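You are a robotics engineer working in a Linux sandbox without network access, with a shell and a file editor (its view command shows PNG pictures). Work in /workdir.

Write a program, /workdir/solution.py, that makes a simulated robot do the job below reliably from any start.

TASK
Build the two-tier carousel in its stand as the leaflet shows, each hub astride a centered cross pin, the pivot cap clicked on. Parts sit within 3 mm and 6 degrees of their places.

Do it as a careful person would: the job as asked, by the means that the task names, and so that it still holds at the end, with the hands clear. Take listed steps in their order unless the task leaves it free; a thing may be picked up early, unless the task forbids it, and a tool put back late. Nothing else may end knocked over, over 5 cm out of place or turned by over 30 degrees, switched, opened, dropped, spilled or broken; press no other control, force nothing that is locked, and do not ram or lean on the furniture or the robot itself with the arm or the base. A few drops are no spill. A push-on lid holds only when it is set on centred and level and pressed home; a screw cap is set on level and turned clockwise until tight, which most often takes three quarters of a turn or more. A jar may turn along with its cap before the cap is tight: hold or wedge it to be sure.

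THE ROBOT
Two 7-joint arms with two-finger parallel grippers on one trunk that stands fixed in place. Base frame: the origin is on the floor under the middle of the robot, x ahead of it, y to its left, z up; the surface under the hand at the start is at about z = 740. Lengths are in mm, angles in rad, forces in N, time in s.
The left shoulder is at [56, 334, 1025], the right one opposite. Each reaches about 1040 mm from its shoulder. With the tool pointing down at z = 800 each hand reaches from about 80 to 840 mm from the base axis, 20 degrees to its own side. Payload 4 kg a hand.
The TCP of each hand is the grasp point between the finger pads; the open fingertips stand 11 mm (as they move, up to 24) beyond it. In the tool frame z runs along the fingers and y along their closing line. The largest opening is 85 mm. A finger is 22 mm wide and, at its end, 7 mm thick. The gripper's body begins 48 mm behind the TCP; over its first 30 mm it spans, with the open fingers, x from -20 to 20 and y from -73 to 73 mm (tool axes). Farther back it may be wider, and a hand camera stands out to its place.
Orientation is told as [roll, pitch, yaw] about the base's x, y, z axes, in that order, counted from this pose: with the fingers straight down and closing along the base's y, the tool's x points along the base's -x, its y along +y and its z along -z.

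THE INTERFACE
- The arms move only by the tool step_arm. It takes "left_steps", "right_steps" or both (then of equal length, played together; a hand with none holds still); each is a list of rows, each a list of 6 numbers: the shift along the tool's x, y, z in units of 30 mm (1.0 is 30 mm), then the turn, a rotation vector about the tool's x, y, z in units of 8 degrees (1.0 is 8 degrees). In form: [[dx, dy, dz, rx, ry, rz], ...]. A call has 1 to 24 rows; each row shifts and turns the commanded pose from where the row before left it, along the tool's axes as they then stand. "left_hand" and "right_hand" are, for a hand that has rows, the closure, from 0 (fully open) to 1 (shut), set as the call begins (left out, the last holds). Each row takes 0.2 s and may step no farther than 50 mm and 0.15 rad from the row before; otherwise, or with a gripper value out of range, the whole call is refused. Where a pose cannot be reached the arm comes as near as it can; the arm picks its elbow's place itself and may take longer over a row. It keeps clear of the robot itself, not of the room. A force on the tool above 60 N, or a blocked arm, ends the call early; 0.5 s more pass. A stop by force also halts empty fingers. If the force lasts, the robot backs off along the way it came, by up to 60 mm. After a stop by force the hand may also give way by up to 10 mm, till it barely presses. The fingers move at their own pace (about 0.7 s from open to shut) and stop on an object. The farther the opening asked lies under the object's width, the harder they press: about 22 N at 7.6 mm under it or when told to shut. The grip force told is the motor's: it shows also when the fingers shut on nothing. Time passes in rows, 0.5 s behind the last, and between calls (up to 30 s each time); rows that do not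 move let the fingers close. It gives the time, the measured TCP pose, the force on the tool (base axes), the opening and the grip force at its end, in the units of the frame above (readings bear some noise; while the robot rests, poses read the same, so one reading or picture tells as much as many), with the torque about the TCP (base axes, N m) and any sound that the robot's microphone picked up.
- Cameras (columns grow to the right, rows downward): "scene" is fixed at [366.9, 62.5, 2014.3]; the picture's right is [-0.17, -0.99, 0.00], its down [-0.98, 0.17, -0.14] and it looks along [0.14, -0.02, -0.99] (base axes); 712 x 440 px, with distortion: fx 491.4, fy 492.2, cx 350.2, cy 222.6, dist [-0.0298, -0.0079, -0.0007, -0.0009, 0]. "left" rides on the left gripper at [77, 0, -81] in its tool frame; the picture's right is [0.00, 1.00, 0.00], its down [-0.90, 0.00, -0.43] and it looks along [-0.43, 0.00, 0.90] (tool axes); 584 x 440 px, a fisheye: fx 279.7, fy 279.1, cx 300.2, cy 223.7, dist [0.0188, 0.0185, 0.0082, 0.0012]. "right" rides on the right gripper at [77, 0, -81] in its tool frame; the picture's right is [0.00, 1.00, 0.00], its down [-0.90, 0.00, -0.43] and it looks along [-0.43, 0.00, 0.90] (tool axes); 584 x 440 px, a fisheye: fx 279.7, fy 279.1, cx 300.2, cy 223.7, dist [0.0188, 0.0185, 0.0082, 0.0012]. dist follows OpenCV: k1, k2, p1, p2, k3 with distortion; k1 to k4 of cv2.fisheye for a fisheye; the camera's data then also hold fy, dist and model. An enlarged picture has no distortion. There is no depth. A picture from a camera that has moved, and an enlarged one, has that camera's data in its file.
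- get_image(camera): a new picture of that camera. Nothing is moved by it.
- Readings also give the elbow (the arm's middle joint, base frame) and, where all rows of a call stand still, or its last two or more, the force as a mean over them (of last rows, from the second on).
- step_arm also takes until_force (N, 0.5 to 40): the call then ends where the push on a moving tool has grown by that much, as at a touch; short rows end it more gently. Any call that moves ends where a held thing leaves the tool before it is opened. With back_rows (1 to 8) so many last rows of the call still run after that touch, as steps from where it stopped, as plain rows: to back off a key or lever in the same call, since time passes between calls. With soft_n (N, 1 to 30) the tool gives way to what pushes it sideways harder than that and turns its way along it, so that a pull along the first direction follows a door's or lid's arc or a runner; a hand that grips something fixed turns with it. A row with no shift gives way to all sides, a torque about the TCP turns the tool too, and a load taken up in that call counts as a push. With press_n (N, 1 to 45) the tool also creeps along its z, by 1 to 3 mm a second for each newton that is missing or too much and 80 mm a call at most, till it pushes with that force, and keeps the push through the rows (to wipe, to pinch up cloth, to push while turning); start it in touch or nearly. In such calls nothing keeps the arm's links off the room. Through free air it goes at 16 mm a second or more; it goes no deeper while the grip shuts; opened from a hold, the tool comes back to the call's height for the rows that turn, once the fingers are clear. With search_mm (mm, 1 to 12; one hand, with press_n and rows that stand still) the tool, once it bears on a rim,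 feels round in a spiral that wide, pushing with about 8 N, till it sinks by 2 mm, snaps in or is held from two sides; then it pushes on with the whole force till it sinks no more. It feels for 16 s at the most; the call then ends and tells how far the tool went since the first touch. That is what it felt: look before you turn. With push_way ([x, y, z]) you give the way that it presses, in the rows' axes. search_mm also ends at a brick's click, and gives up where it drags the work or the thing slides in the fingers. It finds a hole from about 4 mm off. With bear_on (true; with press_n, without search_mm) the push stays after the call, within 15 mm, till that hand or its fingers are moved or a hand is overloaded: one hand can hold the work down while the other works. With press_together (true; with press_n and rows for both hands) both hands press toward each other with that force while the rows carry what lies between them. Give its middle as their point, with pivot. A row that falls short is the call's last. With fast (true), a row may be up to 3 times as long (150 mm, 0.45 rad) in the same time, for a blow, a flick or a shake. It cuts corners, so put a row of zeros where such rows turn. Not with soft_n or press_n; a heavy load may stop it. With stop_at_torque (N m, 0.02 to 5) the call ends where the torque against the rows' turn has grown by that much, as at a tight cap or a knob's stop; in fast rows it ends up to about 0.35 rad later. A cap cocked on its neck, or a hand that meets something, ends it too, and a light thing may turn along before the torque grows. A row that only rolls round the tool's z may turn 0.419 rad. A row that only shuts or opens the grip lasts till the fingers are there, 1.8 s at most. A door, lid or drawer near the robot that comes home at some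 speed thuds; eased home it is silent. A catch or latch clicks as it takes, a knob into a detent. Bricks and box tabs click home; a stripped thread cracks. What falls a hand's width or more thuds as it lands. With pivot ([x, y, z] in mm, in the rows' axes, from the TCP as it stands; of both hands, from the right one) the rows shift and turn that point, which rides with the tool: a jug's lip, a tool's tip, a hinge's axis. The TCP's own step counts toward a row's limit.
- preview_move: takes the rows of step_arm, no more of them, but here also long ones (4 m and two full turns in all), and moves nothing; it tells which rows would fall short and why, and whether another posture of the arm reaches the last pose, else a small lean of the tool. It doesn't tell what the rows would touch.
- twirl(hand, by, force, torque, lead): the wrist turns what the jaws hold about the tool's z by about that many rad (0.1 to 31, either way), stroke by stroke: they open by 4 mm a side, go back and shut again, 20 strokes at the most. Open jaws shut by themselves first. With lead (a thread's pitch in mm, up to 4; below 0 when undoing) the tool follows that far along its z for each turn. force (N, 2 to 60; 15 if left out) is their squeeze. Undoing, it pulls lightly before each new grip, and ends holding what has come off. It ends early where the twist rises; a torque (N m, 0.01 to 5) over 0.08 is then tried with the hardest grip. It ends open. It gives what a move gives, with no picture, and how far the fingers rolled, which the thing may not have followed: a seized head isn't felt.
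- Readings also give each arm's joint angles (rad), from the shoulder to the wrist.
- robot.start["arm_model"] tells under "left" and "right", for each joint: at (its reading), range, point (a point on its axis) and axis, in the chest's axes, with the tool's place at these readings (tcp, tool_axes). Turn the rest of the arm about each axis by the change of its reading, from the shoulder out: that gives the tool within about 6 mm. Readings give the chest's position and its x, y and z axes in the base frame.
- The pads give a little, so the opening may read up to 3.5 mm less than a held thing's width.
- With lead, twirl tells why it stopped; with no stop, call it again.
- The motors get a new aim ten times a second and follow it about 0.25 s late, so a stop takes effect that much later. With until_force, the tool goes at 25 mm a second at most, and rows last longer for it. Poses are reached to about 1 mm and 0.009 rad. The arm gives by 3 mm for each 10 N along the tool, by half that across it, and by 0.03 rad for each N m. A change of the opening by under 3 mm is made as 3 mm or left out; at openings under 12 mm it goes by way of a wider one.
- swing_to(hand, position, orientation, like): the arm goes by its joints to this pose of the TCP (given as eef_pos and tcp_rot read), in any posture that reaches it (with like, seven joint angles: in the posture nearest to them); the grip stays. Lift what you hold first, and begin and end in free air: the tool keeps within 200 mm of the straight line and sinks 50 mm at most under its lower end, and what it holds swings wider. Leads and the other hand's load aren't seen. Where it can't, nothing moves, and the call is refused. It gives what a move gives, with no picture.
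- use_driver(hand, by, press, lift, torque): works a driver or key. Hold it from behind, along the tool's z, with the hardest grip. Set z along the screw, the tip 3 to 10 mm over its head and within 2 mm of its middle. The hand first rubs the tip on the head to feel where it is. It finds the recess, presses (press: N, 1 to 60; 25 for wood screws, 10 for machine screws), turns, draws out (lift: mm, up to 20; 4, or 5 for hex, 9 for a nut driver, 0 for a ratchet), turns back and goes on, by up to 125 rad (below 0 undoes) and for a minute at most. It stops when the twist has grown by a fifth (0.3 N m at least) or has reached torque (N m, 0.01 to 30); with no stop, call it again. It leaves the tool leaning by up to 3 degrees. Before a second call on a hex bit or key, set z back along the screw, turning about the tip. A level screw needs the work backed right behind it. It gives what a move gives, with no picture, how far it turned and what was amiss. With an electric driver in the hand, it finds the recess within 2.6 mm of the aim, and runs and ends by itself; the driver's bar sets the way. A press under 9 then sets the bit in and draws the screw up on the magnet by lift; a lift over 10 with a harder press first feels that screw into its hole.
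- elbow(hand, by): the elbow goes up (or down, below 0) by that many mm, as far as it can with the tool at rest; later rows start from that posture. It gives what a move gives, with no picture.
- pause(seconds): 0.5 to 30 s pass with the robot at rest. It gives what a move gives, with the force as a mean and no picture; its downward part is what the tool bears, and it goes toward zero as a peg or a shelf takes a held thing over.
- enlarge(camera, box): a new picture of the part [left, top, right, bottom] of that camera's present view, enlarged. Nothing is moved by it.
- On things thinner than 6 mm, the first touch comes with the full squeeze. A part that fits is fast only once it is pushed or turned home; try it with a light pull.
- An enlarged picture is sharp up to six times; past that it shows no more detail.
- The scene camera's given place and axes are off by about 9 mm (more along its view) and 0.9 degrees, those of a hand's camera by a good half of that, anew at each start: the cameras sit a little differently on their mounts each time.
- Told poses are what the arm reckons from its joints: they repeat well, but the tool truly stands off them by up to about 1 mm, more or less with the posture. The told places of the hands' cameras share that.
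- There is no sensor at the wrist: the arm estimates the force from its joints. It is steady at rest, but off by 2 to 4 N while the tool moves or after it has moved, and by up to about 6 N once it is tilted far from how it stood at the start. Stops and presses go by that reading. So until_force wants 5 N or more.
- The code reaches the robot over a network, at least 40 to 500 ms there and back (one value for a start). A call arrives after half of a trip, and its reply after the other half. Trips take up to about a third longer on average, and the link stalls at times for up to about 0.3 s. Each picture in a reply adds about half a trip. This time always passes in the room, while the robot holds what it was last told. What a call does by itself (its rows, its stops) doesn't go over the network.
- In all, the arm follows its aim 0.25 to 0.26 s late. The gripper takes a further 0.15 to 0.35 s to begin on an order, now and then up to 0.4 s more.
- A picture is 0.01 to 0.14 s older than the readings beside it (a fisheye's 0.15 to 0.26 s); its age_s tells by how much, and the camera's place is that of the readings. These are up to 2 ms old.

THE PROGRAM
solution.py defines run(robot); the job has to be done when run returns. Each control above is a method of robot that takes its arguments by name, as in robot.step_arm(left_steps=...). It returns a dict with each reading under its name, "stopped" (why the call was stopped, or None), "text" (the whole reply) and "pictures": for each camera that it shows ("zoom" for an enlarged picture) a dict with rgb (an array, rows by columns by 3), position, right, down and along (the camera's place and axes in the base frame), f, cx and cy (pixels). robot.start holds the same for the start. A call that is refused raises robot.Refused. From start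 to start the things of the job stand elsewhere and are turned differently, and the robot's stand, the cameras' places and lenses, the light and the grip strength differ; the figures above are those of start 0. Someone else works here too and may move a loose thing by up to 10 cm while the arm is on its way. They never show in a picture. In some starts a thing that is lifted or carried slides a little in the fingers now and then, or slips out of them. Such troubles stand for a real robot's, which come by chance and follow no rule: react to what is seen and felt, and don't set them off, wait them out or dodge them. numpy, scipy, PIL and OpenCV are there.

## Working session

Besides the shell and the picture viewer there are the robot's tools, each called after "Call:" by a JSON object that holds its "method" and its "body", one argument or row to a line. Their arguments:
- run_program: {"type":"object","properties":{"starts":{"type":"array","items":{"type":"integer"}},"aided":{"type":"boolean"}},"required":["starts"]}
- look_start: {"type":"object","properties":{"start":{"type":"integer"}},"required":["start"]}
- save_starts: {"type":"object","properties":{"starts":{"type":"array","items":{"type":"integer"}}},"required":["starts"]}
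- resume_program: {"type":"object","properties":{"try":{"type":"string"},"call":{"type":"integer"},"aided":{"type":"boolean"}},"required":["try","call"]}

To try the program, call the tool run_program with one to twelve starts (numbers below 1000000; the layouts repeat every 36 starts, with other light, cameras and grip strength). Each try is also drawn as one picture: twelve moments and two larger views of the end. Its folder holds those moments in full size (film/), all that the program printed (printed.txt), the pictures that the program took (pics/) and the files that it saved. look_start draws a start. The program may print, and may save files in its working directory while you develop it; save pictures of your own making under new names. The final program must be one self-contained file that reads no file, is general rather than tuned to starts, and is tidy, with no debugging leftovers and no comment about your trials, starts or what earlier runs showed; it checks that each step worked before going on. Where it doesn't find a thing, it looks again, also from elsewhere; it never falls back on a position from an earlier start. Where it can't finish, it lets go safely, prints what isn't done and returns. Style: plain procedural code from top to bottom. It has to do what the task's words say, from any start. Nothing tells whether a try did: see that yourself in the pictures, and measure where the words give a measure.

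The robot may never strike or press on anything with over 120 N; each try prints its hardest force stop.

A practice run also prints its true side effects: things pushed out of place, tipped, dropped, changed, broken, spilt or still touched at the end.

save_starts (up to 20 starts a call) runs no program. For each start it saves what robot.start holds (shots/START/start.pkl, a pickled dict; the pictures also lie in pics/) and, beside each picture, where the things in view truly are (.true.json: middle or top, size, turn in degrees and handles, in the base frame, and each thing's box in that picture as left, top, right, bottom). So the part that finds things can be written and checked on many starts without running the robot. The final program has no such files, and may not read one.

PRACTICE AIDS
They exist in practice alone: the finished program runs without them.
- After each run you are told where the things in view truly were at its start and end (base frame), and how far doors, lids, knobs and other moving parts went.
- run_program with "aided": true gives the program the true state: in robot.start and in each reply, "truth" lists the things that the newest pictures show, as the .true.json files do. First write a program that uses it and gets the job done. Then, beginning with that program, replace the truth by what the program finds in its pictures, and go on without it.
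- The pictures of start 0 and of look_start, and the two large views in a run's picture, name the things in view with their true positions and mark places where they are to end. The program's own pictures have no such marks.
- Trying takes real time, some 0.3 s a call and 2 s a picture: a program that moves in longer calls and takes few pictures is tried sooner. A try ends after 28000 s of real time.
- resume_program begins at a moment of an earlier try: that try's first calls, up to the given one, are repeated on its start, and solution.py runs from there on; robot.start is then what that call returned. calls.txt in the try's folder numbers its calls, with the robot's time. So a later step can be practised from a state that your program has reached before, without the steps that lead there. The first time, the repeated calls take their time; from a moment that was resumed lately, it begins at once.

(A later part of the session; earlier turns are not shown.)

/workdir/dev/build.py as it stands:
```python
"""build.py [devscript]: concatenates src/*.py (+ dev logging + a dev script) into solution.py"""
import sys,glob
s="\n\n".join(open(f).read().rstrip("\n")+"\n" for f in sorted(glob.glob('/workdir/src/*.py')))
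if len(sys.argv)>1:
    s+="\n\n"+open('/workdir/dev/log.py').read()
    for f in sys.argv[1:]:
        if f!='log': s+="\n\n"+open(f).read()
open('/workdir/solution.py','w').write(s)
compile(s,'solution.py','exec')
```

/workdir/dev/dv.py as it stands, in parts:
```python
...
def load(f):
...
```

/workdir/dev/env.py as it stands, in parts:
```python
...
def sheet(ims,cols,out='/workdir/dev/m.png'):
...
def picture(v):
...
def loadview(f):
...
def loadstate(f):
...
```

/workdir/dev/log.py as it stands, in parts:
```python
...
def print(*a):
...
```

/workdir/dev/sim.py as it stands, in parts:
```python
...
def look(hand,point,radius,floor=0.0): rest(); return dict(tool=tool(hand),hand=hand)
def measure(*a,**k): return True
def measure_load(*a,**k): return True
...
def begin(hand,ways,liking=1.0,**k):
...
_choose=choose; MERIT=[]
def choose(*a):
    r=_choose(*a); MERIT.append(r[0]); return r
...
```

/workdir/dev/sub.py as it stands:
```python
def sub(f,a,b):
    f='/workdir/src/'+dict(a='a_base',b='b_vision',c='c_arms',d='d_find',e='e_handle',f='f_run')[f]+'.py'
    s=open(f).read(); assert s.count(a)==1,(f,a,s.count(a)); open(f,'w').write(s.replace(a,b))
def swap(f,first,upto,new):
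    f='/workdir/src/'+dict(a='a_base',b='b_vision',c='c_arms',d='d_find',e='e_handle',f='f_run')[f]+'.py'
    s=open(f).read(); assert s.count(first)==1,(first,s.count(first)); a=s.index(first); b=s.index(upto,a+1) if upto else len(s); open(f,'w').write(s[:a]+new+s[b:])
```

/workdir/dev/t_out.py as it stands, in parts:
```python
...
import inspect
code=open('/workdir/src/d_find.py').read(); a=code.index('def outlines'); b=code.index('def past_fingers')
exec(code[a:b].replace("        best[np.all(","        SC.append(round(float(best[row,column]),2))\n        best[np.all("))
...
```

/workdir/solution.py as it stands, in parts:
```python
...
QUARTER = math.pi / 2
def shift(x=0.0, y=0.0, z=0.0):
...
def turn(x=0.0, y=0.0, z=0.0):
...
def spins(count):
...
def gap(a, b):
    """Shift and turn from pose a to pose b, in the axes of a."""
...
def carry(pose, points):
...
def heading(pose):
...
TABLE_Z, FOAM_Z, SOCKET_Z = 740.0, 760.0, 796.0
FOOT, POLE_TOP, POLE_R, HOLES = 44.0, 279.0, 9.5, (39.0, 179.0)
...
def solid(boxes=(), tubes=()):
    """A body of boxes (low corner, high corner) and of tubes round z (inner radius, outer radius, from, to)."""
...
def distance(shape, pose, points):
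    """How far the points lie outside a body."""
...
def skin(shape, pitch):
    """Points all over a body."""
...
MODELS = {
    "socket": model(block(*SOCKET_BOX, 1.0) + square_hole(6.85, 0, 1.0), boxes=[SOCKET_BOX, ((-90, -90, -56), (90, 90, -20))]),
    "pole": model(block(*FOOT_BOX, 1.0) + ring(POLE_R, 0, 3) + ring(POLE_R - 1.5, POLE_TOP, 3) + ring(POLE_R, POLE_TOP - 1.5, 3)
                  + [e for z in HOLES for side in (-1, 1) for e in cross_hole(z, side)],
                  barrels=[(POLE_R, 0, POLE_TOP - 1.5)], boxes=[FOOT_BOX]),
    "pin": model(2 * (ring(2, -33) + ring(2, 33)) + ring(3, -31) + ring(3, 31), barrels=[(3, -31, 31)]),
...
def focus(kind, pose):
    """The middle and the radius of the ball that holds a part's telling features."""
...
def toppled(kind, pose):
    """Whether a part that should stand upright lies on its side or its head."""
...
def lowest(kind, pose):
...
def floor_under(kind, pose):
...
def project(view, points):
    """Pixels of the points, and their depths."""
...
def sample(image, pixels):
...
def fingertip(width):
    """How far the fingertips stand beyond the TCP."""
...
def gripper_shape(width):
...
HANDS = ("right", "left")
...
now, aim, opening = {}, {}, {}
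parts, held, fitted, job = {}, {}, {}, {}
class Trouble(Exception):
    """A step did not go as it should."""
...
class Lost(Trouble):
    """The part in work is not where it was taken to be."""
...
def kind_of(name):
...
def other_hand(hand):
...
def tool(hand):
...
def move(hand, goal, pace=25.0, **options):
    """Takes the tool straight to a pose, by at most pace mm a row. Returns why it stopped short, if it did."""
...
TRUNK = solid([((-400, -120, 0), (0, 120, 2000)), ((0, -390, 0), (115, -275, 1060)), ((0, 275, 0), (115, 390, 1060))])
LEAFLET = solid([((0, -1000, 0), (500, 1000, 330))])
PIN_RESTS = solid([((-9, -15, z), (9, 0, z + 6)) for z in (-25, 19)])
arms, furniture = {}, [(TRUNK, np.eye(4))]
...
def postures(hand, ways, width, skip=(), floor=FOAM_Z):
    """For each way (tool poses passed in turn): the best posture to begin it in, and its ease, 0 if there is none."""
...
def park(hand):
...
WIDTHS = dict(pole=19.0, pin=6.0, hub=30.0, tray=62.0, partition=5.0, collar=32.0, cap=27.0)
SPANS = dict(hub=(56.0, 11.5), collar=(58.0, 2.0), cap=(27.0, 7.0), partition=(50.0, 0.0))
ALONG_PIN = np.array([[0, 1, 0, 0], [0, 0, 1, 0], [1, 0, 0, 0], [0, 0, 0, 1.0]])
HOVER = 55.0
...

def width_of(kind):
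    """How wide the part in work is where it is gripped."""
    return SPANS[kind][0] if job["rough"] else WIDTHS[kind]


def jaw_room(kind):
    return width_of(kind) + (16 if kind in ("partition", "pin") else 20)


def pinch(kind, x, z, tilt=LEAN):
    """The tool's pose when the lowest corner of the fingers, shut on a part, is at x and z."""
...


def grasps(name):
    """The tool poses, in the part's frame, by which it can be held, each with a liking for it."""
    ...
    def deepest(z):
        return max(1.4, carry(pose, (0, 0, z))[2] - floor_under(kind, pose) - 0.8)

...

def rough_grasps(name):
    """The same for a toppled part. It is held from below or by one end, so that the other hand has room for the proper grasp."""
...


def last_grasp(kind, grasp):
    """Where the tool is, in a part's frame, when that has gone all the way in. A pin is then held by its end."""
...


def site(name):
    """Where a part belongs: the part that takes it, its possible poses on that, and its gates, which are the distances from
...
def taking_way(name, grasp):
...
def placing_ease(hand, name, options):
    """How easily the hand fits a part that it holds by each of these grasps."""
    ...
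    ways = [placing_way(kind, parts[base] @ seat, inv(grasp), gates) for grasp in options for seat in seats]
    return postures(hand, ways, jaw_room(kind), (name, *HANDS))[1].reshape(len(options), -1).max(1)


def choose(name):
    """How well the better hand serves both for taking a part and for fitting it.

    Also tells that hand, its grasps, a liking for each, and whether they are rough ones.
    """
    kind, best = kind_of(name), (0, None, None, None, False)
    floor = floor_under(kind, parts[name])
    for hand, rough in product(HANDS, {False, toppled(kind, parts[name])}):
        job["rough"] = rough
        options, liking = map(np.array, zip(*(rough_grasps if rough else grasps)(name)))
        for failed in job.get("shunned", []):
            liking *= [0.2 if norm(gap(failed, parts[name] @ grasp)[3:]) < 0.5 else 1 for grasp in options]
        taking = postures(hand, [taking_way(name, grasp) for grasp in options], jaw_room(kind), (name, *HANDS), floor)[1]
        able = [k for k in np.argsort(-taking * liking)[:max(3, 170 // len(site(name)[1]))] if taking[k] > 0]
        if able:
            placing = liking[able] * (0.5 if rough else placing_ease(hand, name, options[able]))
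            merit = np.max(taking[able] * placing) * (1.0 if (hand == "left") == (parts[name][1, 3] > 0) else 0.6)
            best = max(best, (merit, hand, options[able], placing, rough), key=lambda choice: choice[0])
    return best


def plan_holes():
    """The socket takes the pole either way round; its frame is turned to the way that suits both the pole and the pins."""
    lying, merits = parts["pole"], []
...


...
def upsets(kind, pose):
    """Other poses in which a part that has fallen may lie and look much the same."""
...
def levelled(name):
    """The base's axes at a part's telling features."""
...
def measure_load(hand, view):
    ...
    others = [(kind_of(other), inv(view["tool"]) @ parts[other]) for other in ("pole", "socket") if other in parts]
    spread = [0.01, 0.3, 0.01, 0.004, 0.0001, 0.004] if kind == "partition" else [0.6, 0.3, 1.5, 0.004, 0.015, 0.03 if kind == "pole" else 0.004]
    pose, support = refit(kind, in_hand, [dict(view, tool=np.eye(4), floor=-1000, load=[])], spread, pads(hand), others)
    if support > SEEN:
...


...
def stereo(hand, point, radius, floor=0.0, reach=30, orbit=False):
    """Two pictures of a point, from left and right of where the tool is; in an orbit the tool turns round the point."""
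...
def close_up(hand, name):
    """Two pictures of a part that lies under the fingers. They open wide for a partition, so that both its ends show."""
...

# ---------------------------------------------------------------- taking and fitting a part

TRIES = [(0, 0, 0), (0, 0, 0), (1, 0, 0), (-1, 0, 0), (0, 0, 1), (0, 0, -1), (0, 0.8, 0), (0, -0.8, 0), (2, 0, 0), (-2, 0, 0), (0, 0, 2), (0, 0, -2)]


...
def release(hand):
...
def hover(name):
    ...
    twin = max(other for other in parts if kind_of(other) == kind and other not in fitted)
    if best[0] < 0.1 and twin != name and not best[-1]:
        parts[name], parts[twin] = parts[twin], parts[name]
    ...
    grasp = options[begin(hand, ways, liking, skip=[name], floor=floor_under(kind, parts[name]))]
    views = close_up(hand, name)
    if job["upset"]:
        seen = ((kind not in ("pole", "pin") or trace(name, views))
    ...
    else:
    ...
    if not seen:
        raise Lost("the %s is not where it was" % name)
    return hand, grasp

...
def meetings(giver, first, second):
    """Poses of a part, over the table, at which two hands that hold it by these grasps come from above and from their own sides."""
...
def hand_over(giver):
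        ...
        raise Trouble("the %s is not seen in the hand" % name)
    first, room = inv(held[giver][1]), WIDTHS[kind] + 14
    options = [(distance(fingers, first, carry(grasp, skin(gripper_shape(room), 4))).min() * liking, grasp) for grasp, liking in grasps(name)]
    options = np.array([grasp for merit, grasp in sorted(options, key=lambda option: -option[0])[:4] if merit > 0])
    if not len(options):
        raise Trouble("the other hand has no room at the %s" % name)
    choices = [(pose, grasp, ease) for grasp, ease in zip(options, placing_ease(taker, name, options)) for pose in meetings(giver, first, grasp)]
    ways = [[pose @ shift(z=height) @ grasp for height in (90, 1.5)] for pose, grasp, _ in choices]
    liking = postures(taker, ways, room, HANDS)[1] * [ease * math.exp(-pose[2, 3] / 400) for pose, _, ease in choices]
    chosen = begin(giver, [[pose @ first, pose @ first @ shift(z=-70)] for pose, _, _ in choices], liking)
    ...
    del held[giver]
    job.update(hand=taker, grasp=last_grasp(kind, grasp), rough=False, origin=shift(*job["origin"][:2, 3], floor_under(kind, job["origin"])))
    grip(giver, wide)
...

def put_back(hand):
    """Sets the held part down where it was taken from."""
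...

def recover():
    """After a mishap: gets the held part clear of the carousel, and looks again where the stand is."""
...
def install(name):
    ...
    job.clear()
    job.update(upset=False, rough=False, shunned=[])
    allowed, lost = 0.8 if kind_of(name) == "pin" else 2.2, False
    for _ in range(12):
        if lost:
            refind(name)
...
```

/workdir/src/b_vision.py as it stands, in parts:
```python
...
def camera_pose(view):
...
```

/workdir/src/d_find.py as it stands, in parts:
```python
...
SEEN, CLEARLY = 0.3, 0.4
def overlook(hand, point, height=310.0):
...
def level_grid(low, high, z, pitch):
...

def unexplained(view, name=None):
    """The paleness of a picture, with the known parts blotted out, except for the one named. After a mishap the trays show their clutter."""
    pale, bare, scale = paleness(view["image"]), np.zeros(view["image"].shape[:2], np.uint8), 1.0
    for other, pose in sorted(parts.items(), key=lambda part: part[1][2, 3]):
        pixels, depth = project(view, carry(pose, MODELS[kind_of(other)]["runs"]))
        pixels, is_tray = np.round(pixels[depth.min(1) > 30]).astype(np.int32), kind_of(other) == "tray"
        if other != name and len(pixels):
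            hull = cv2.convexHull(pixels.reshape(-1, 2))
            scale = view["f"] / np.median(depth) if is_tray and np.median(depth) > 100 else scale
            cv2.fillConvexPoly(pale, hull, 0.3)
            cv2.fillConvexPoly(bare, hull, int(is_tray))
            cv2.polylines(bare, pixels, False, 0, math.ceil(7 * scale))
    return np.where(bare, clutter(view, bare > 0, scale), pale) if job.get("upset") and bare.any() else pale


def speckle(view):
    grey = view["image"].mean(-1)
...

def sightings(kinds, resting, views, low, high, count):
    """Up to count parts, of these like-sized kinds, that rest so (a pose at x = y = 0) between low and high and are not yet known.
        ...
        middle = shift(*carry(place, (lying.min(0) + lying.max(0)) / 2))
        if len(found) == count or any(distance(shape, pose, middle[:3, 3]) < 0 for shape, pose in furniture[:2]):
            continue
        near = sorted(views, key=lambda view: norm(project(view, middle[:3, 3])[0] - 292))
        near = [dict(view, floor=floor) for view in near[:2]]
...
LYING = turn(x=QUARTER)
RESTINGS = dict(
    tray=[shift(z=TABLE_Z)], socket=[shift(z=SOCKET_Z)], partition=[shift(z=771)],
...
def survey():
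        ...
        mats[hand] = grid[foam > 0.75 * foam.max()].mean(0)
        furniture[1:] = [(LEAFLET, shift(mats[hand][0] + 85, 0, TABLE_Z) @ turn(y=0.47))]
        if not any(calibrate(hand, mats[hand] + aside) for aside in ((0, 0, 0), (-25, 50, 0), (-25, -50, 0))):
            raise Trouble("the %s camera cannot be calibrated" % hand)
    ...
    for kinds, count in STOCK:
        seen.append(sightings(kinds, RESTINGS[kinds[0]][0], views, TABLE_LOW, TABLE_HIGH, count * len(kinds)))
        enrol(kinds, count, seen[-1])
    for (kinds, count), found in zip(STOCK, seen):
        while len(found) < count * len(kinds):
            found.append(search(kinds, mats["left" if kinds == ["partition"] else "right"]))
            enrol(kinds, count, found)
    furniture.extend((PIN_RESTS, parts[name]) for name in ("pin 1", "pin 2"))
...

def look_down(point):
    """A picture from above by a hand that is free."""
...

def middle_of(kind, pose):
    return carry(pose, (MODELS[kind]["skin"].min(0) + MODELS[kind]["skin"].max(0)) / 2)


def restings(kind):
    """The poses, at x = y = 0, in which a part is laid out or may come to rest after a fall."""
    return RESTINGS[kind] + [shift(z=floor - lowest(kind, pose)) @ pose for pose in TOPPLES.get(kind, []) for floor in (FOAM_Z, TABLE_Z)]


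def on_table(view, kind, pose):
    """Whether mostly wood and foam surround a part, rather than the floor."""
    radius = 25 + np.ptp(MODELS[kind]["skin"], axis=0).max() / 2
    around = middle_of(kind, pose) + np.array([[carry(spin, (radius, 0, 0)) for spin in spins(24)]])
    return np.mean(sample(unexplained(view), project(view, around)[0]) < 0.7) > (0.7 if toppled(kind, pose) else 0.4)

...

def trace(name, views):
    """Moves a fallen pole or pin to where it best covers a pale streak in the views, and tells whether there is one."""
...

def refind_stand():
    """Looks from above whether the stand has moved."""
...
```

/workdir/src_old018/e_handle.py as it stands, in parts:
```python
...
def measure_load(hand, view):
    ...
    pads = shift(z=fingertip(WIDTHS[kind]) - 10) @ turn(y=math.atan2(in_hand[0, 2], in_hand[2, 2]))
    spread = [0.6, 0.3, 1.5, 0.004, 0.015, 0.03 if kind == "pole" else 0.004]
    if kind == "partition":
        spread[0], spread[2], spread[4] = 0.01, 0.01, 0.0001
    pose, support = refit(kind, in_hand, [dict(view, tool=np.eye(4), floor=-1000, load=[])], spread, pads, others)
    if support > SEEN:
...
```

```bash
cd /workdir && cat > /tmp/ed1.py <<'E'
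exec(open('/workdir/dev/sub.py').read())
# ---- leaflet
sub('c','LEAFLET = solid([((0, -1000, 0), (500, 1000, 330))])','LEAFLET = solid([((0, -260, 0), (500, 260, 330)), ((120, -1000, 0), (500, 1000, 330))])')
sub('d','''        furniture[1:] = [(LEAFLET, shift(mats[hand][0] + 85, 0, TABLE_Z) @ turn(y=0.47))]
''','''        between = np.mean([mats["left"], mats.get("right", mats["left"] - (0, 600, 0))], 0)
        furniture[1:] = [(LEAFLET, shift(mats[hand][0] + 85, between[1], TABLE_Z) @ turn(y=0.47))]
''')
# ---- clutter only in loose trays
swap('d','def unexplained(','def speckle(','''def unexplained(view, name=None):
    """The paleness of a picture, with the known parts blotted out, except for the one named. After a mishap, loose trays show their clutter."""
    pale, bare, scale = paleness(view["image"]), np.zeros(view["image"].shape[:2], np.uint8), 1.0
    for other, pose in sorted(parts.items(), key=lambda part: part[1][2, 3]):
        pixels, depth = project(view, carry(pose, MODELS[kind_of(other)]["runs"]))
        pixels, is_open = np.round(pixels[depth.min(1) > 30]).astype(np.int32), kind_of(other) == "tray" and other not in fitted
        if other != name and len(pixels):
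            hull = cv2.convexHull(pixels.reshape(-1, 2))
            scale = view["f"] / np.median(depth) if is_open and np.median(depth) > 100 else scale
            cv2.fillConvexPoly(pale, hull, 0.3)
            cv2.fillConvexPoly(bare, hull, int(is_open))
            cv2.polylines(bare, pixels, False, 0, math.ceil(7 * scale))
    return np.where(bare, clutter(view, bare > 0, scale), pale) if job.get("upset") and bare.any() else pale


''')
sub('d','''def sightings(kinds,''','''def middle_of(kind, pose):
    return carry(pose, (MODELS[kind]["skin"].min(0) + MODELS[kind]["skin"].max(0)) / 2)


def stands_out(view, kind, pose):
    """Whether a part at this pose looks pale, with mostly wood and foam round it rather than the floor."""
    radius = 25 + np.ptp(MODELS[kind]["skin"], axis=0).max() / 2
    around = middle_of(kind, pose) + np.array([carry(spin, (radius, 0, 0)) for spin in spins(24)])
    pale = unexplained(view)
    inside, outside = (sample(pale, project(view, points[None])[0]) for points in (carry(pose, MODELS[kind]["skin"]), around))
    return inside.mean() > 0.36 and np.mean(outside < 0.7) > 0.4


def sightings(kinds,''')
sub('d','''        if len(found) == count or any(distance(shape, pose, middle[:3, 3]) < 0 for shape, pose in furniture[:2]):
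            continue
''','''        if len(found) == count or any(distance(shape, pose, middle[:3, 3]) < -25 for shape, pose in furniture[:2]):
            continue
        if len(views) == 1 and not stands_out(views[0], kinds[0], place @ resting):
            continue
''')
swap('d','RESTINGS = dict(','STOCK =','''LAID_OUT = dict(tray=shift(z=TABLE_Z), socket=shift(z=SOCKET_Z), partition=shift(z=771), pole=shift(z=781.5) @ LYING, pin=shift(z=775) @ LYING,
                hub=shift(z=FOAM_Z), collar=shift(z=FOAM_Z), cap=shift(z=FOAM_Z))
FALLEN = dict(tray=[turn()], partition=[LYING], pole=[LYING], pin=[LYING], cap=[turn(), LYING, turn(x=2.26)],
              collar=[turn(), turn(x=2.32), turn(x=math.pi)],
              hub=[turn(), turn(x=2.16), turn(x=math.pi)] + [LYING @ turn(z=roll) for roll in (0, 0.52, -0.52)])
''')
sub('d','RESTINGS[kinds[0]][0]','LAID_OUT[kinds[0]]')
sub('d','''        while len(found) < count * len(kinds):
            found.append(search(kinds, mats["left" if kinds == ["partition"] else "right"]))
''','''        looks = search(kinds, [LAID_OUT[kinds[0]]], mats["left" if kinds == ["partition"] else "right"])
        while len(found) < count * len(kinds):
            found += [fits for fits in next(looks)[:1] if clearness(fits) > CLEARLY]
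''')
swap('d','def look_down(','def trace(','''def look_down(point, height=280.0):
    """A picture from above by a hand that is free."""
    hand = other_hand(*held) if held else "left" if point[1] > 0 else "right"
    park(other_hand(hand))
    return overlook(hand, point, height)


def search(kinds, restings, spot):
    """Looks for parts that are not yet known: round a spot from three sides, and then all over the table.

    For each picture it yields the sightings, clearest first.
    """
    near = [np.r_[spot[:2] + aside, FOAM_Z] for aside in ((0, 0), (-40, -90), (-40, 90))]
    spots = [np.array([x, y, FOAM_Z]) for x in (380, 560, 760) for y in (-520, -260, 0, 260, 500)]
    for point in near + sorted(spots, key=lambda point: norm(point - spot)):
        try:
            views = [look_down(point)]
        except NoWay:
            continue
        seen = [fits for resting in restings for fits in sightings(kinds, resting, views, point - 260, point + 260, 2)]
        yield sorted(seen, key=clearness, reverse=True)
    raise Trouble("a %s is not to be found" % " or ".join(kinds))


''')
s=open('/workdir/src/d_find.py').read(); a=s.index('def refind_stand('); stand=s[a:]; open('/workdir/src/d_find.py','w').write(s[:a].rstrip('\n')+'\n')

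# ---- grasps
sub('e','SPANS = dict(hub=(56.0, 11.5), collar=(58.0, 2.0), cap=(27.0, 7.0), partition=(50.0, 0.0))','SPANS = dict(pin=[6.0], partition=[50.0], collar=[58.0], hub=[56.0, 36.0], cap=[27.0, 30.0])')
swap('e','def width_of(','def pinch(','''def width_of(kind):
    """How wide the part in work is where it is gripped."""
    return job["rough"] or WIDTHS[kind]


def jaw_room(kind, width=None):
    return (width or width_of(kind)) + (16 if kind in ("partition", "pin") else 20)


''')
sub('e','floor_under(kind, pose) - 0.8)','floor_under(kind, pose) - 0.4)')
swap('e','def rough_grasps(','def last_grasp(','''def rough_grasps(name, width):
    """The same for a part that has fallen awkwardly: any hold across or along it, by that width.

    Those from below or by one end are liked best, since they leave the other hand room for the proper grasp.
    """
    kind, pose, options = kind_of(name), parts[name], []
    if kind == "partition":
        lines = [shift(x=end) @ turn(x=side) for end in (36, -36) for side in (QUARTER, -QUARTER)]
    elif width == SPANS[kind][0]:
        lines = [turn(z=math.atan2(pose[2, 1], pose[2, 0])) @ spin @ shift(z=dict(pin=0, hub=11.5, collar=2, cap=7)[kind]) for spin in spins(24)]
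    else:
        lines = [shift(z=width / 2) @ turn(x=side) for side in (QUARTER, -QUARTER)]
    floor = lowest(kind, pose) + (0.4 if kind == "pin" else -0.6)
    for jaws, tilt in product(pose @ np.array(lines), (0, 0.3, -0.3, 0.6, -0.6, 0.9, -0.9)):
        jaws = jaws @ turn(y=math.atan2(-jaws[2, 0], -jaws[2, 2]) + tilt)
        ahead, slope, down = np.abs(jaws[2, :3])
        depth = min(6, (jaws[2, 3] - floor - 11 * ahead - (width / 2 + 7) * slope) / max(down, 0.1))
        if slope < 0.35 and (depth > 1 or (kind in ("pin", "partition") and slope < 0.1)):
            grasp = inv(pose) @ jaws @ shift(z=depth - fingertip(width))
            handy = toppled(kind, pose) and (kind == "partition" or grasp[2, 2] > 0.45)
            options.append((grasp, (1 - abs(tilt)) * (1 - 2 * slope) * (0.5 if handy else 0.01)))
    return options


''')
sub('e','return postures(hand, ways, jaw_room(kind), (name, *HANDS))[1]','return postures(hand, ways, jaw_room(kind, WIDTHS[kind]), (name, *HANDS))[1]')
swap('e','def choose(','def plan_holes(','''def choose(name):
    """How well the better hand serves both for taking a part and for fitting it.

    Also tells that hand, its grasps, a liking for each, and their width if they are rough ones.
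    """
    kind, best = kind_of(name), (0, None, None, None, 0)
    floor = floor_under(kind, parts[name])
    offers = {0: grasps(name), **{width: rough_grasps(name, width) for width in SPANS.get(kind, []) if job["upset"]}}
    for hand, rough in product(HANDS, filter(offers.get, offers)):
        options, liking = map(np.array, zip(*offers[rough]))
        for failed in job["shunned"]:
            liking *= [0.2 if norm(gap(failed, parts[name] @ grasp)[3:]) < 0.5 else 1 for grasp in options]
        ways = [taking_way(name, grasp) for grasp in options]
        taking = postures(hand, ways, jaw_room(kind, rough or WIDTHS[kind]), (name, *HANDS), floor)[1]
        able = [k for k in np.argsort(-taking * liking)[:max(3, 170 // len(site(name)[1]))] if taking[k] > 0]
        if able:
            placing = liking[able] * (1 if rough else placing_ease(hand, name, options[able]))
            merit = np.max(taking[able] * placing) * (1.0 if (hand == "left") == (parts[name][1, 3] > 0) else 0.6)
            best = max(best, (merit, hand, options[able], placing, rough), key=lambda choice: choice[0])
    return best


''')
sub('e','''    spread = [0.01, 0.3, 0.01, 0.004, 0.0001, 0.004] if kind == "partition" else [0.6, 0.3, 1.5, 0.004, 0.015, 0.03 if kind == "pole" else 0.004]
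''','''    spread = [0.6, 0.3, 1.5, 0.004, 0.015, 0.03 if kind == "pole" else 0.004]
    if kind == "partition" and not job["rough"]:
        spread = [0.01, 0.3, 0.01, 0.004, 0.0001, 0.004]
''')
sub('e','''

# ---------------------------------------------------------------- taking and fitting a part
''','''

def examine(name, views, elsewhere=()):
    """Refits a loose part to views from close by, and tells whether it is there. After a mishap it may lie askew."""
    kind = kind_of(name)
    if not job["upset"]:
        tilt = 0.02 if kind in ("partition", "pole") else 0.003
        return measure(name, views, [2, 2, 0.7, tilt, tilt, 0.025], levelled(name), CLEARLY)
    return ((kind not in ("pole", "pin") or trace(name, views))
            and measure(name, views, [2, 2, 1.5, 0.03, 0.03, 0.025], levelled(name), CLEARLY, [*elsewhere, *upsets(kind, parts[name])]))


def confirm(name, poses):
    """Looks from close by whether a part lies in one of these poses, which are all at one place."""
    kind = kind_of(name)
    point, radius = focus(kind, poses[0])
    for height in (130, 250):
        with suppress(NoWay):
            parts[name] = poses[0]
            views = stereo(look_down(point, height)["hand"], point, radius + 15, min(floor_under(kind, pose) for pose in poses), 50)
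            return examine(name, views, poses[1:])
    return False


def refind(name):
    """Finds a loose part that is not where it was. The pole is taken to point much the same way as before."""
    kind, last, checked = kind_of(name), parts.pop(name), []
    fallen = [shift(z=z - lowest(kind, pose)) @ pose for pose in FALLEN[kind] for z in (FOAM_Z, TABLE_Z, SOCKET_Z - 20)]
    for seen in search([kind], [LAID_OUT[kind]] + fallen, middle_of(kind, last)):
        poses = [fits[kind][0] for fits in seen]
        if kind == "pole":
            poses = [pose if pose[:3, 2] @ last[:3, 2] > 0 else pose @ shift(z=POLE_TOP - FOOT) @ turn(y=math.pi) for pose in poses]
        places = np.array([middle_of(kind, pose) for pose in poses])
        for number, place in enumerate(places):
            alike = np.flatnonzero(norm(places - place, axis=1) < 45)
            if alike[0] == number and sum(norm(place - other) < 45 for other in checked) < 3:
                if confirm(name, [poses[k] for k in alike]):
                    return
                del parts[name]
                checked.append(place)


def refind_stand():
    """Looks from above whether the stand has moved."""
    if not fitted:
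        last = parts.pop("socket")
        seen = next(filter(None, search(["socket"], [LAID_OUT["socket"]], last[:3, 3])))
        parts["socket"] = squared(seen[0]["socket"][0], heading(last))
        return
''' + stand[stand.index('    top = ['):] + '''

# ---------------------------------------------------------------- taking and fitting a part
''')
sub('e','if best[0] < 0.1 and twin != name and not best[-1]:','if best[0] < 0.1 and twin != name and not job["upset"]:')
swap('e','''    views = close_up(hand, name)
    if job["upset"]:''','''        raise Lost("the %s is not where it was" % name)''','''    if not examine(name, close_up(hand, name)):
''')
swap('e','''    first, room = inv(held[giver][1])''','''    ways = [[pose @ shift(z=height)''','''    first, room = inv(held[giver][1]), WIDTHS[kind] + 14
    options, merits = map(np.array, zip(*grasps(name)))
    merits *= [np.clip(distance(fingers, first, carry(grasp, skin(gripper_shape(room), 4))).min(), 0, 10) for grasp in options]
    merits *= placing_ease(taker, name, options) * toppled(kind, job["origin"])
    if not merits.any():
        raise Trouble("the other hand cannot take the %s over" % name)
    choices = [(pose, options[k], merits[k]) for k in np.argsort(-merits)[:4] for pose in meetings(giver, first, options[k])]
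''')
sub('e','[ease * math.exp(-pose[2, 3] / 400) for pose, _, ease in choices]','[merit * math.exp(-pose[2, 3] / 400) for pose, _, merit in choices]')
sub('e','grasp=last_grasp(kind, grasp), rough=False,','grasp=last_grasp(kind, grasp), rough=0,')
swap('e','def put_back(','def recover(','''def open_places(hand, kind):
    """Poses on the open table, on a hand's own side, in which the part in work lies as it did."""
    origin, middle = job["origin"], np.array([parts["socket"][0, 3], furniture[1][1][1, 3]])
    lying = shift(*-middle_of(kind, origin)[:2], TABLE_Z - lowest(kind, origin)) @ origin
    spots = level_grid(middle - (0, 560), middle + (260, 561), TABLE_Z + 10, 40).reshape(-1, 3)
    things = furniture + [(MODELS[kind_of(name)], pose) for name, pose in parts.items()]
    room = np.min([distance(shape, pose, spots + (0, 0, z)) for shape, pose in things for z in (0, 105)], 0)
    remote = norm(spots[:, :2] - arms[hand]["points"][1, :2] - (450, 0), axis=1)
    return [shift(*spots[k, :2]) @ spin @ lying for k in np.argsort(remote / 8 - np.minimum(room, 140))[:8] for spin in spins(8)]


def put_back(hand):
    """Sets the held part down where it was taken from or, if it lay awkwardly there, in the open."""
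    name, in_hand = held[hand]
    places = open_places(hand, kind_of(name)) if job["rough"] else [job["origin"]]
    job["origin"] = places[begin(hand, [[shift(z=HOVER) @ place @ inv(in_hand)] for place in places], floor=TABLE_Z)]
    move(hand, shift(z=20) @ job["origin"] @ inv(in_hand), 5, until_force=7)
    measure_load(hand, look(hand, *focus(kind_of(name), tool(hand) @ in_hand)))
    move(hand, shift(z=0.5) @ job["origin"] @ inv(held[hand][1]), 3, until_force=7)
    release(hand)
    move(hand, shift(z=HOVER) @ aim[hand])


''')
sub('e','job.update(upset=False, rough=False, shunned=[])','job.update(upset=False, rough=0, shunned=[])')
sub('e','for _ in range(12):\n        if lost','for _ in range(16):\n        if lost')
E
python3 /tmp/ed1.py && python3 dev/build.py && python3 dev/lint.py | grep -v unused; grep -n "RESTINGS\|TOPPLES\|on_table\|restings" src/*.py; awk 'length>140' solution.py | wc -l;  awk 'length>146' solution.py | wc -l; cat dev/sim.py | head -80
```

```text
long lines: [] lines 1731
src/d_find.py:274:def search(kinds, restings, spot):
src/d_find.py:286:        seen = [fits for resting in restings for fits in sightings(kinds, resting, views, point - 260, point + 260, 2)]
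10
2
"""Kinematic stand-in for the robot: sim.py N... (0..19 true layouts, >=100 synthetic)"""
exec(open('/workdir/dev/env.py').read())
def layout(n):
    r=np.random.default_rng(n); U=r.uniform
    if n<100:
        th=json.load(open(f'/workdir/shots/{n}/pics/000_scene.true.json'))['things']
        g=lambda k:[(*t['centre'][:2],math.radians(t['yaw'])) for t in th if k in t['name']]
        stand,kit,par,trays=g('stand')[0],g('pole')[0],g('partition')[0],g('carousel tray')
    else:
        X,Y=50*r.choice([0,1,2,3,3,0]),50*r.choice([0,1,2,3,4,0,4])
        par=(615+X+U(0,20),286+Y,U(-.12,.07)); stand=(364+X+U(-85,20),-110+Y+U(-55,75),U(0,7))
        stand=(max(stand[0],320),*stand[1:])
        kit=(665+X+U(-10,30),-410+Y+U(-45,35),U(-.1,.1))
        trays=[(345+X+U(-30,35),max(205+Y+U(-45,85),stand[1]+300),U(0,7)),(340+X+U(-25,30),min(-490+Y+U(-75,75),stand[1]-260),U(0,7))]
    P=lambda p,z=0: shift(p[0],p[1],z)@turn(z=p[2])
    K=P(kit); out={'tray 1':P(trays[0],740),'tray 2':P(trays[1],740),'socket':P(stand,796),'pole':K@shift(0,117.5,781.5)@LYING}
    for i in range(8): out[f'partition {i+1}']=P(par,771)@shift(y=-36*i)
    for nm,x,y in [('hub 1',-85,117),('hub 2',-85,44),('collar 1',-85,-30),('collar 2',-85,-103),('cap',-5,-200)]: out[nm]=K@shift(x,y,760)
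    for nm,x in [('pin 1',-110),('pin 2',-70)]: out[nm]=K@shift(x,-178,775)@LYING
    return out,par,kit
class Sim:
    class Refused(Exception): pass
    def __init__(s,n):
        s.start=pickle.load(open(f'/workdir/shots/{n%20}/start.pkl','rb')); s.q={h:np.array(s.start[h+'_joint angles']) for h in HANDS}; s.w={h:85 for h in HANDS}; s.t=0; s.notes=[]
    def out(s,stopped=None,text=''):
        d=dict(stopped=stopped,text=text,time=s.t)
        for h in HANDS:
            T=forward(h,s.q[h])[0][0]; d[h+'_eef_pos']=T[:3,3]; d[h+'_tcp_rot']=Rotation.from_matrix((T@lean(0))[:3,:3]).as_euler('xyz'); d[h+'_joint angles']=s.q[h]; d[h+'_width']=s.w[h]
        return d
    def pause(s,seconds): s.t+=seconds; return s.out()
    def swing_to(s,hand,position,orientation,like):
        s.t+=1+np.abs(s.q[hand]-like).max()/0.4; T=shift(*position); T[:3,:3]=Rotation.from_euler('xyz',orientation).as_matrix()
        s.q[hand]=solve(hand,np.array([like]),(T@lean(0))[None],6)[0][0]; return s.out()
    def step_arm(s,**a):
        h='left' if 'left_steps' in a else 'right'; text='snap' if 'press_n' in a else ''
        if h+'_hand' in a:
            s.w[h]=85*(1-a[h+'_hand'])
            if sys._getframe(3).f_code.co_name=='take': s.w[h]=WIDTHS[kind_of(sys._getframe(3).f_locals['name'])]
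        T=aim[h]; rows=a[h+'_steps']; s.t+=0.7+0.2*len(rows)
        if np.abs(rows).max()>0:
            qs=[]
            for r in rows:
                T=T@nudge(np.array(r)*ROW_UNITS); q,ok=solve(h,s.q[h][None],T[None],5)
                if not ok[0] or slack(h,q)[0]<-0.08 and (q[0,3]<0.08 or q[0,3]>0.3):
                    s.notes.append(f"{CUR[0]}: OUT OF REACH in {sys._getframe(3).f_code.co_name} q{q[0]}"); return s.out(None,'out of reach')
                s.q[h]=q[0]; qs.append(q[0])
            skip=[CUR[0]] if h not in held else []
            room=clearance(h,np.array(qs),opening[h],None,skip,TABLE_Z).min(0); names=['floor','trunk','leaflet']+[p for p in parts if p not in skip]+['other']
            fn=sys._getframe(3).f_code.co_name; hs=hand_skin(opening[h]); hs=hs[hs[:,2]<-45]; cl=np.concatenate([carry(t,hs) for t in forward(h,np.array(qs))[0]])
            for p,pose in parts.items():
                d=distance(MODELS[kind_of(p)],pose,cl).min()
                if d<12: key=(kind_of(CUR[0]),kind_of(p)); BODY[key]=min(BODY.get(key,(99,)),(round(d),fn))
            if room.min()<0.5: s.notes.append(f"{CUR[0]}: TOUCH {names[room.argmin()]} {room.min():.1f} in {sys._getframe(3).f_code.co_name}")
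        return s.out(None,text)
CUR=['']; BODY={}
def look(hand,point,radius,floor=0.0): rest(); return dict(tool=tool(hand),hand=hand)
def measure(*a,**k): return True
def measure_load(*a,**k): return True
def fit(kind,guess,*a,**k): return guess,1.0
def refind_stand(): pass
def refind(name): pass
_begin=begin; EASE={}
def begin(hand,ways,liking=1.0,**k):
    b=_begin(hand,ways,liking,**k); f=sys._getframe(1).f_code.co_name
    if f in('fetch','present'): EASE.setdefault(CUR[0],[]).append((hand[0],float(slack(hand,joints(hand)[None])[0])))
    return b
_choose=choose; MERIT=[]
def choose(*a):
    r=_choose(*a); MERIT.append(r[0]); return r
def simulate(n,steps=None):
    for d in (parts,held,fitted,job,EASE,MERIT,BODY): d.clear()
    robot=Sim(n); connect(robot); now.update(robot.out()); P,par,kit=layout(n); parts.update(P)
    for h in HANDS: aim[h]=tool(h)
    furniture[1:]=[(LEAFLET,shift(kit[0]-40+85,0,TABLE_Z)@turn(y=0.47))]
    t=time.time(); errs=[]
    def print_(x): errs.append(f"{CUR[0]}: {x}")
    globals()['print']=print_
    try:
        for name in STEPS:
            CUR[0]=name; install(name)
```

```bash
cd /workdir && cat > /tmp/ed2.py <<'E'
exec(open('/workdir/dev/sub.py').read())
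sub('e','''        last = parts.pop("socket")
        seen = next(filter(None, search(["socket"], [LAID_OUT["socket"]], last[:3, 3])))
        parts["socket"] = squared(seen[0]["socket"][0], heading(last))
        return
''','''        last = parts.pop("socket")
        try:
            seen = next(filter(None, search(["socket"], [LAID_OUT["socket"]], last[:3, 3])))
            last = squared(seen[0]["socket"][0], heading(last))
        finally:
            parts["socket"] = last
        return
''')
E
python3 /tmp/ed2.py; sed -n 80,200p dev/sim.py; nproc; cat > dev/t_mat.py <<'E'
exec(open('/workdir/dev/env.py').read())
ims=[]
for run in ['033_start72','033_start79','033_start87']:
    loadstate(f'/workdir/runs/{run}/s_survey.pkl')
    n=pickle.load(open(f'/workdir/runs/{run}/s_survey.pkl','rb'))['n']
    vs=[loadview(f) for f in sorted(glob.glob(f'/workdir/runs/{run}/v0*.pkl')) if int(f[-8:-4])<=n]
    vs=[v for v in vs if v['f']<480 and v['tool'][2,3]>1000]
    for sh,po in furniture[-2:]:
        g=level_grid((-230,-230),(230,230),0,0.8); G=carry(po,g)
        v=min(vs,key=lambda v:norm(camera_pose(v)[:2,3]-po[:2,3])+1000*(1-past_fingers(v,G).mean()))
        im=sample(picture(v),project(v,G)[0]); a,b=sh['boxes'][0]
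        cv2.rectangle(im,tuple(int((c+230)/0.8) for c in a[:2]),tuple(int((c+230)/0.8) for c in b[:2]),(0,0,255),1); ims.append(im); print(np.round(np.array(b[:2])*2))
sheet(ims[::2]+ims[1::2],3)
E
python3 dev/t_mat.py
```

```text
            CUR[0]=name; install(name)
        CUR[0]='press'; press_cap(); stand_clear(); res='ok'
    except Trouble as e: res='FAILED '+str(e)
    del globals()['print']
    print(n,res,f"t{robot.t:.0f} cpu{time.time()-t:.0f}",''.join(v[0][0] for v in EASE.values()),f"stand {P['socket'][:2,3].round()} {math.degrees(heading(P['socket']))%90:.0f} par {par[0]:.0f},{par[1]:.0f} kit {kit[0]:.0f},{kit[1]:.0f},{math.degrees(kit[2]):.0f}")
    print('     merit',' '.join('%.0f'%(100*m) for m in MERIT))
    if 0: print('     body',' '.join(f'{a[:4]}/{b[:4]}:{d}({f})' for (a,b),(d,f) in BODY.items()))
    for e in dict.fromkeys(errs+robot.notes): print('    ',e)
    sys.stdout.flush()
if __name__=='__main__':
    for n in sys.argv[1:]: simulate(int(n))
2
[141. 283.]
[148. 400.]
[283. 141.]
[401. 151.]
[139. 283.]
[149. 399.]
```

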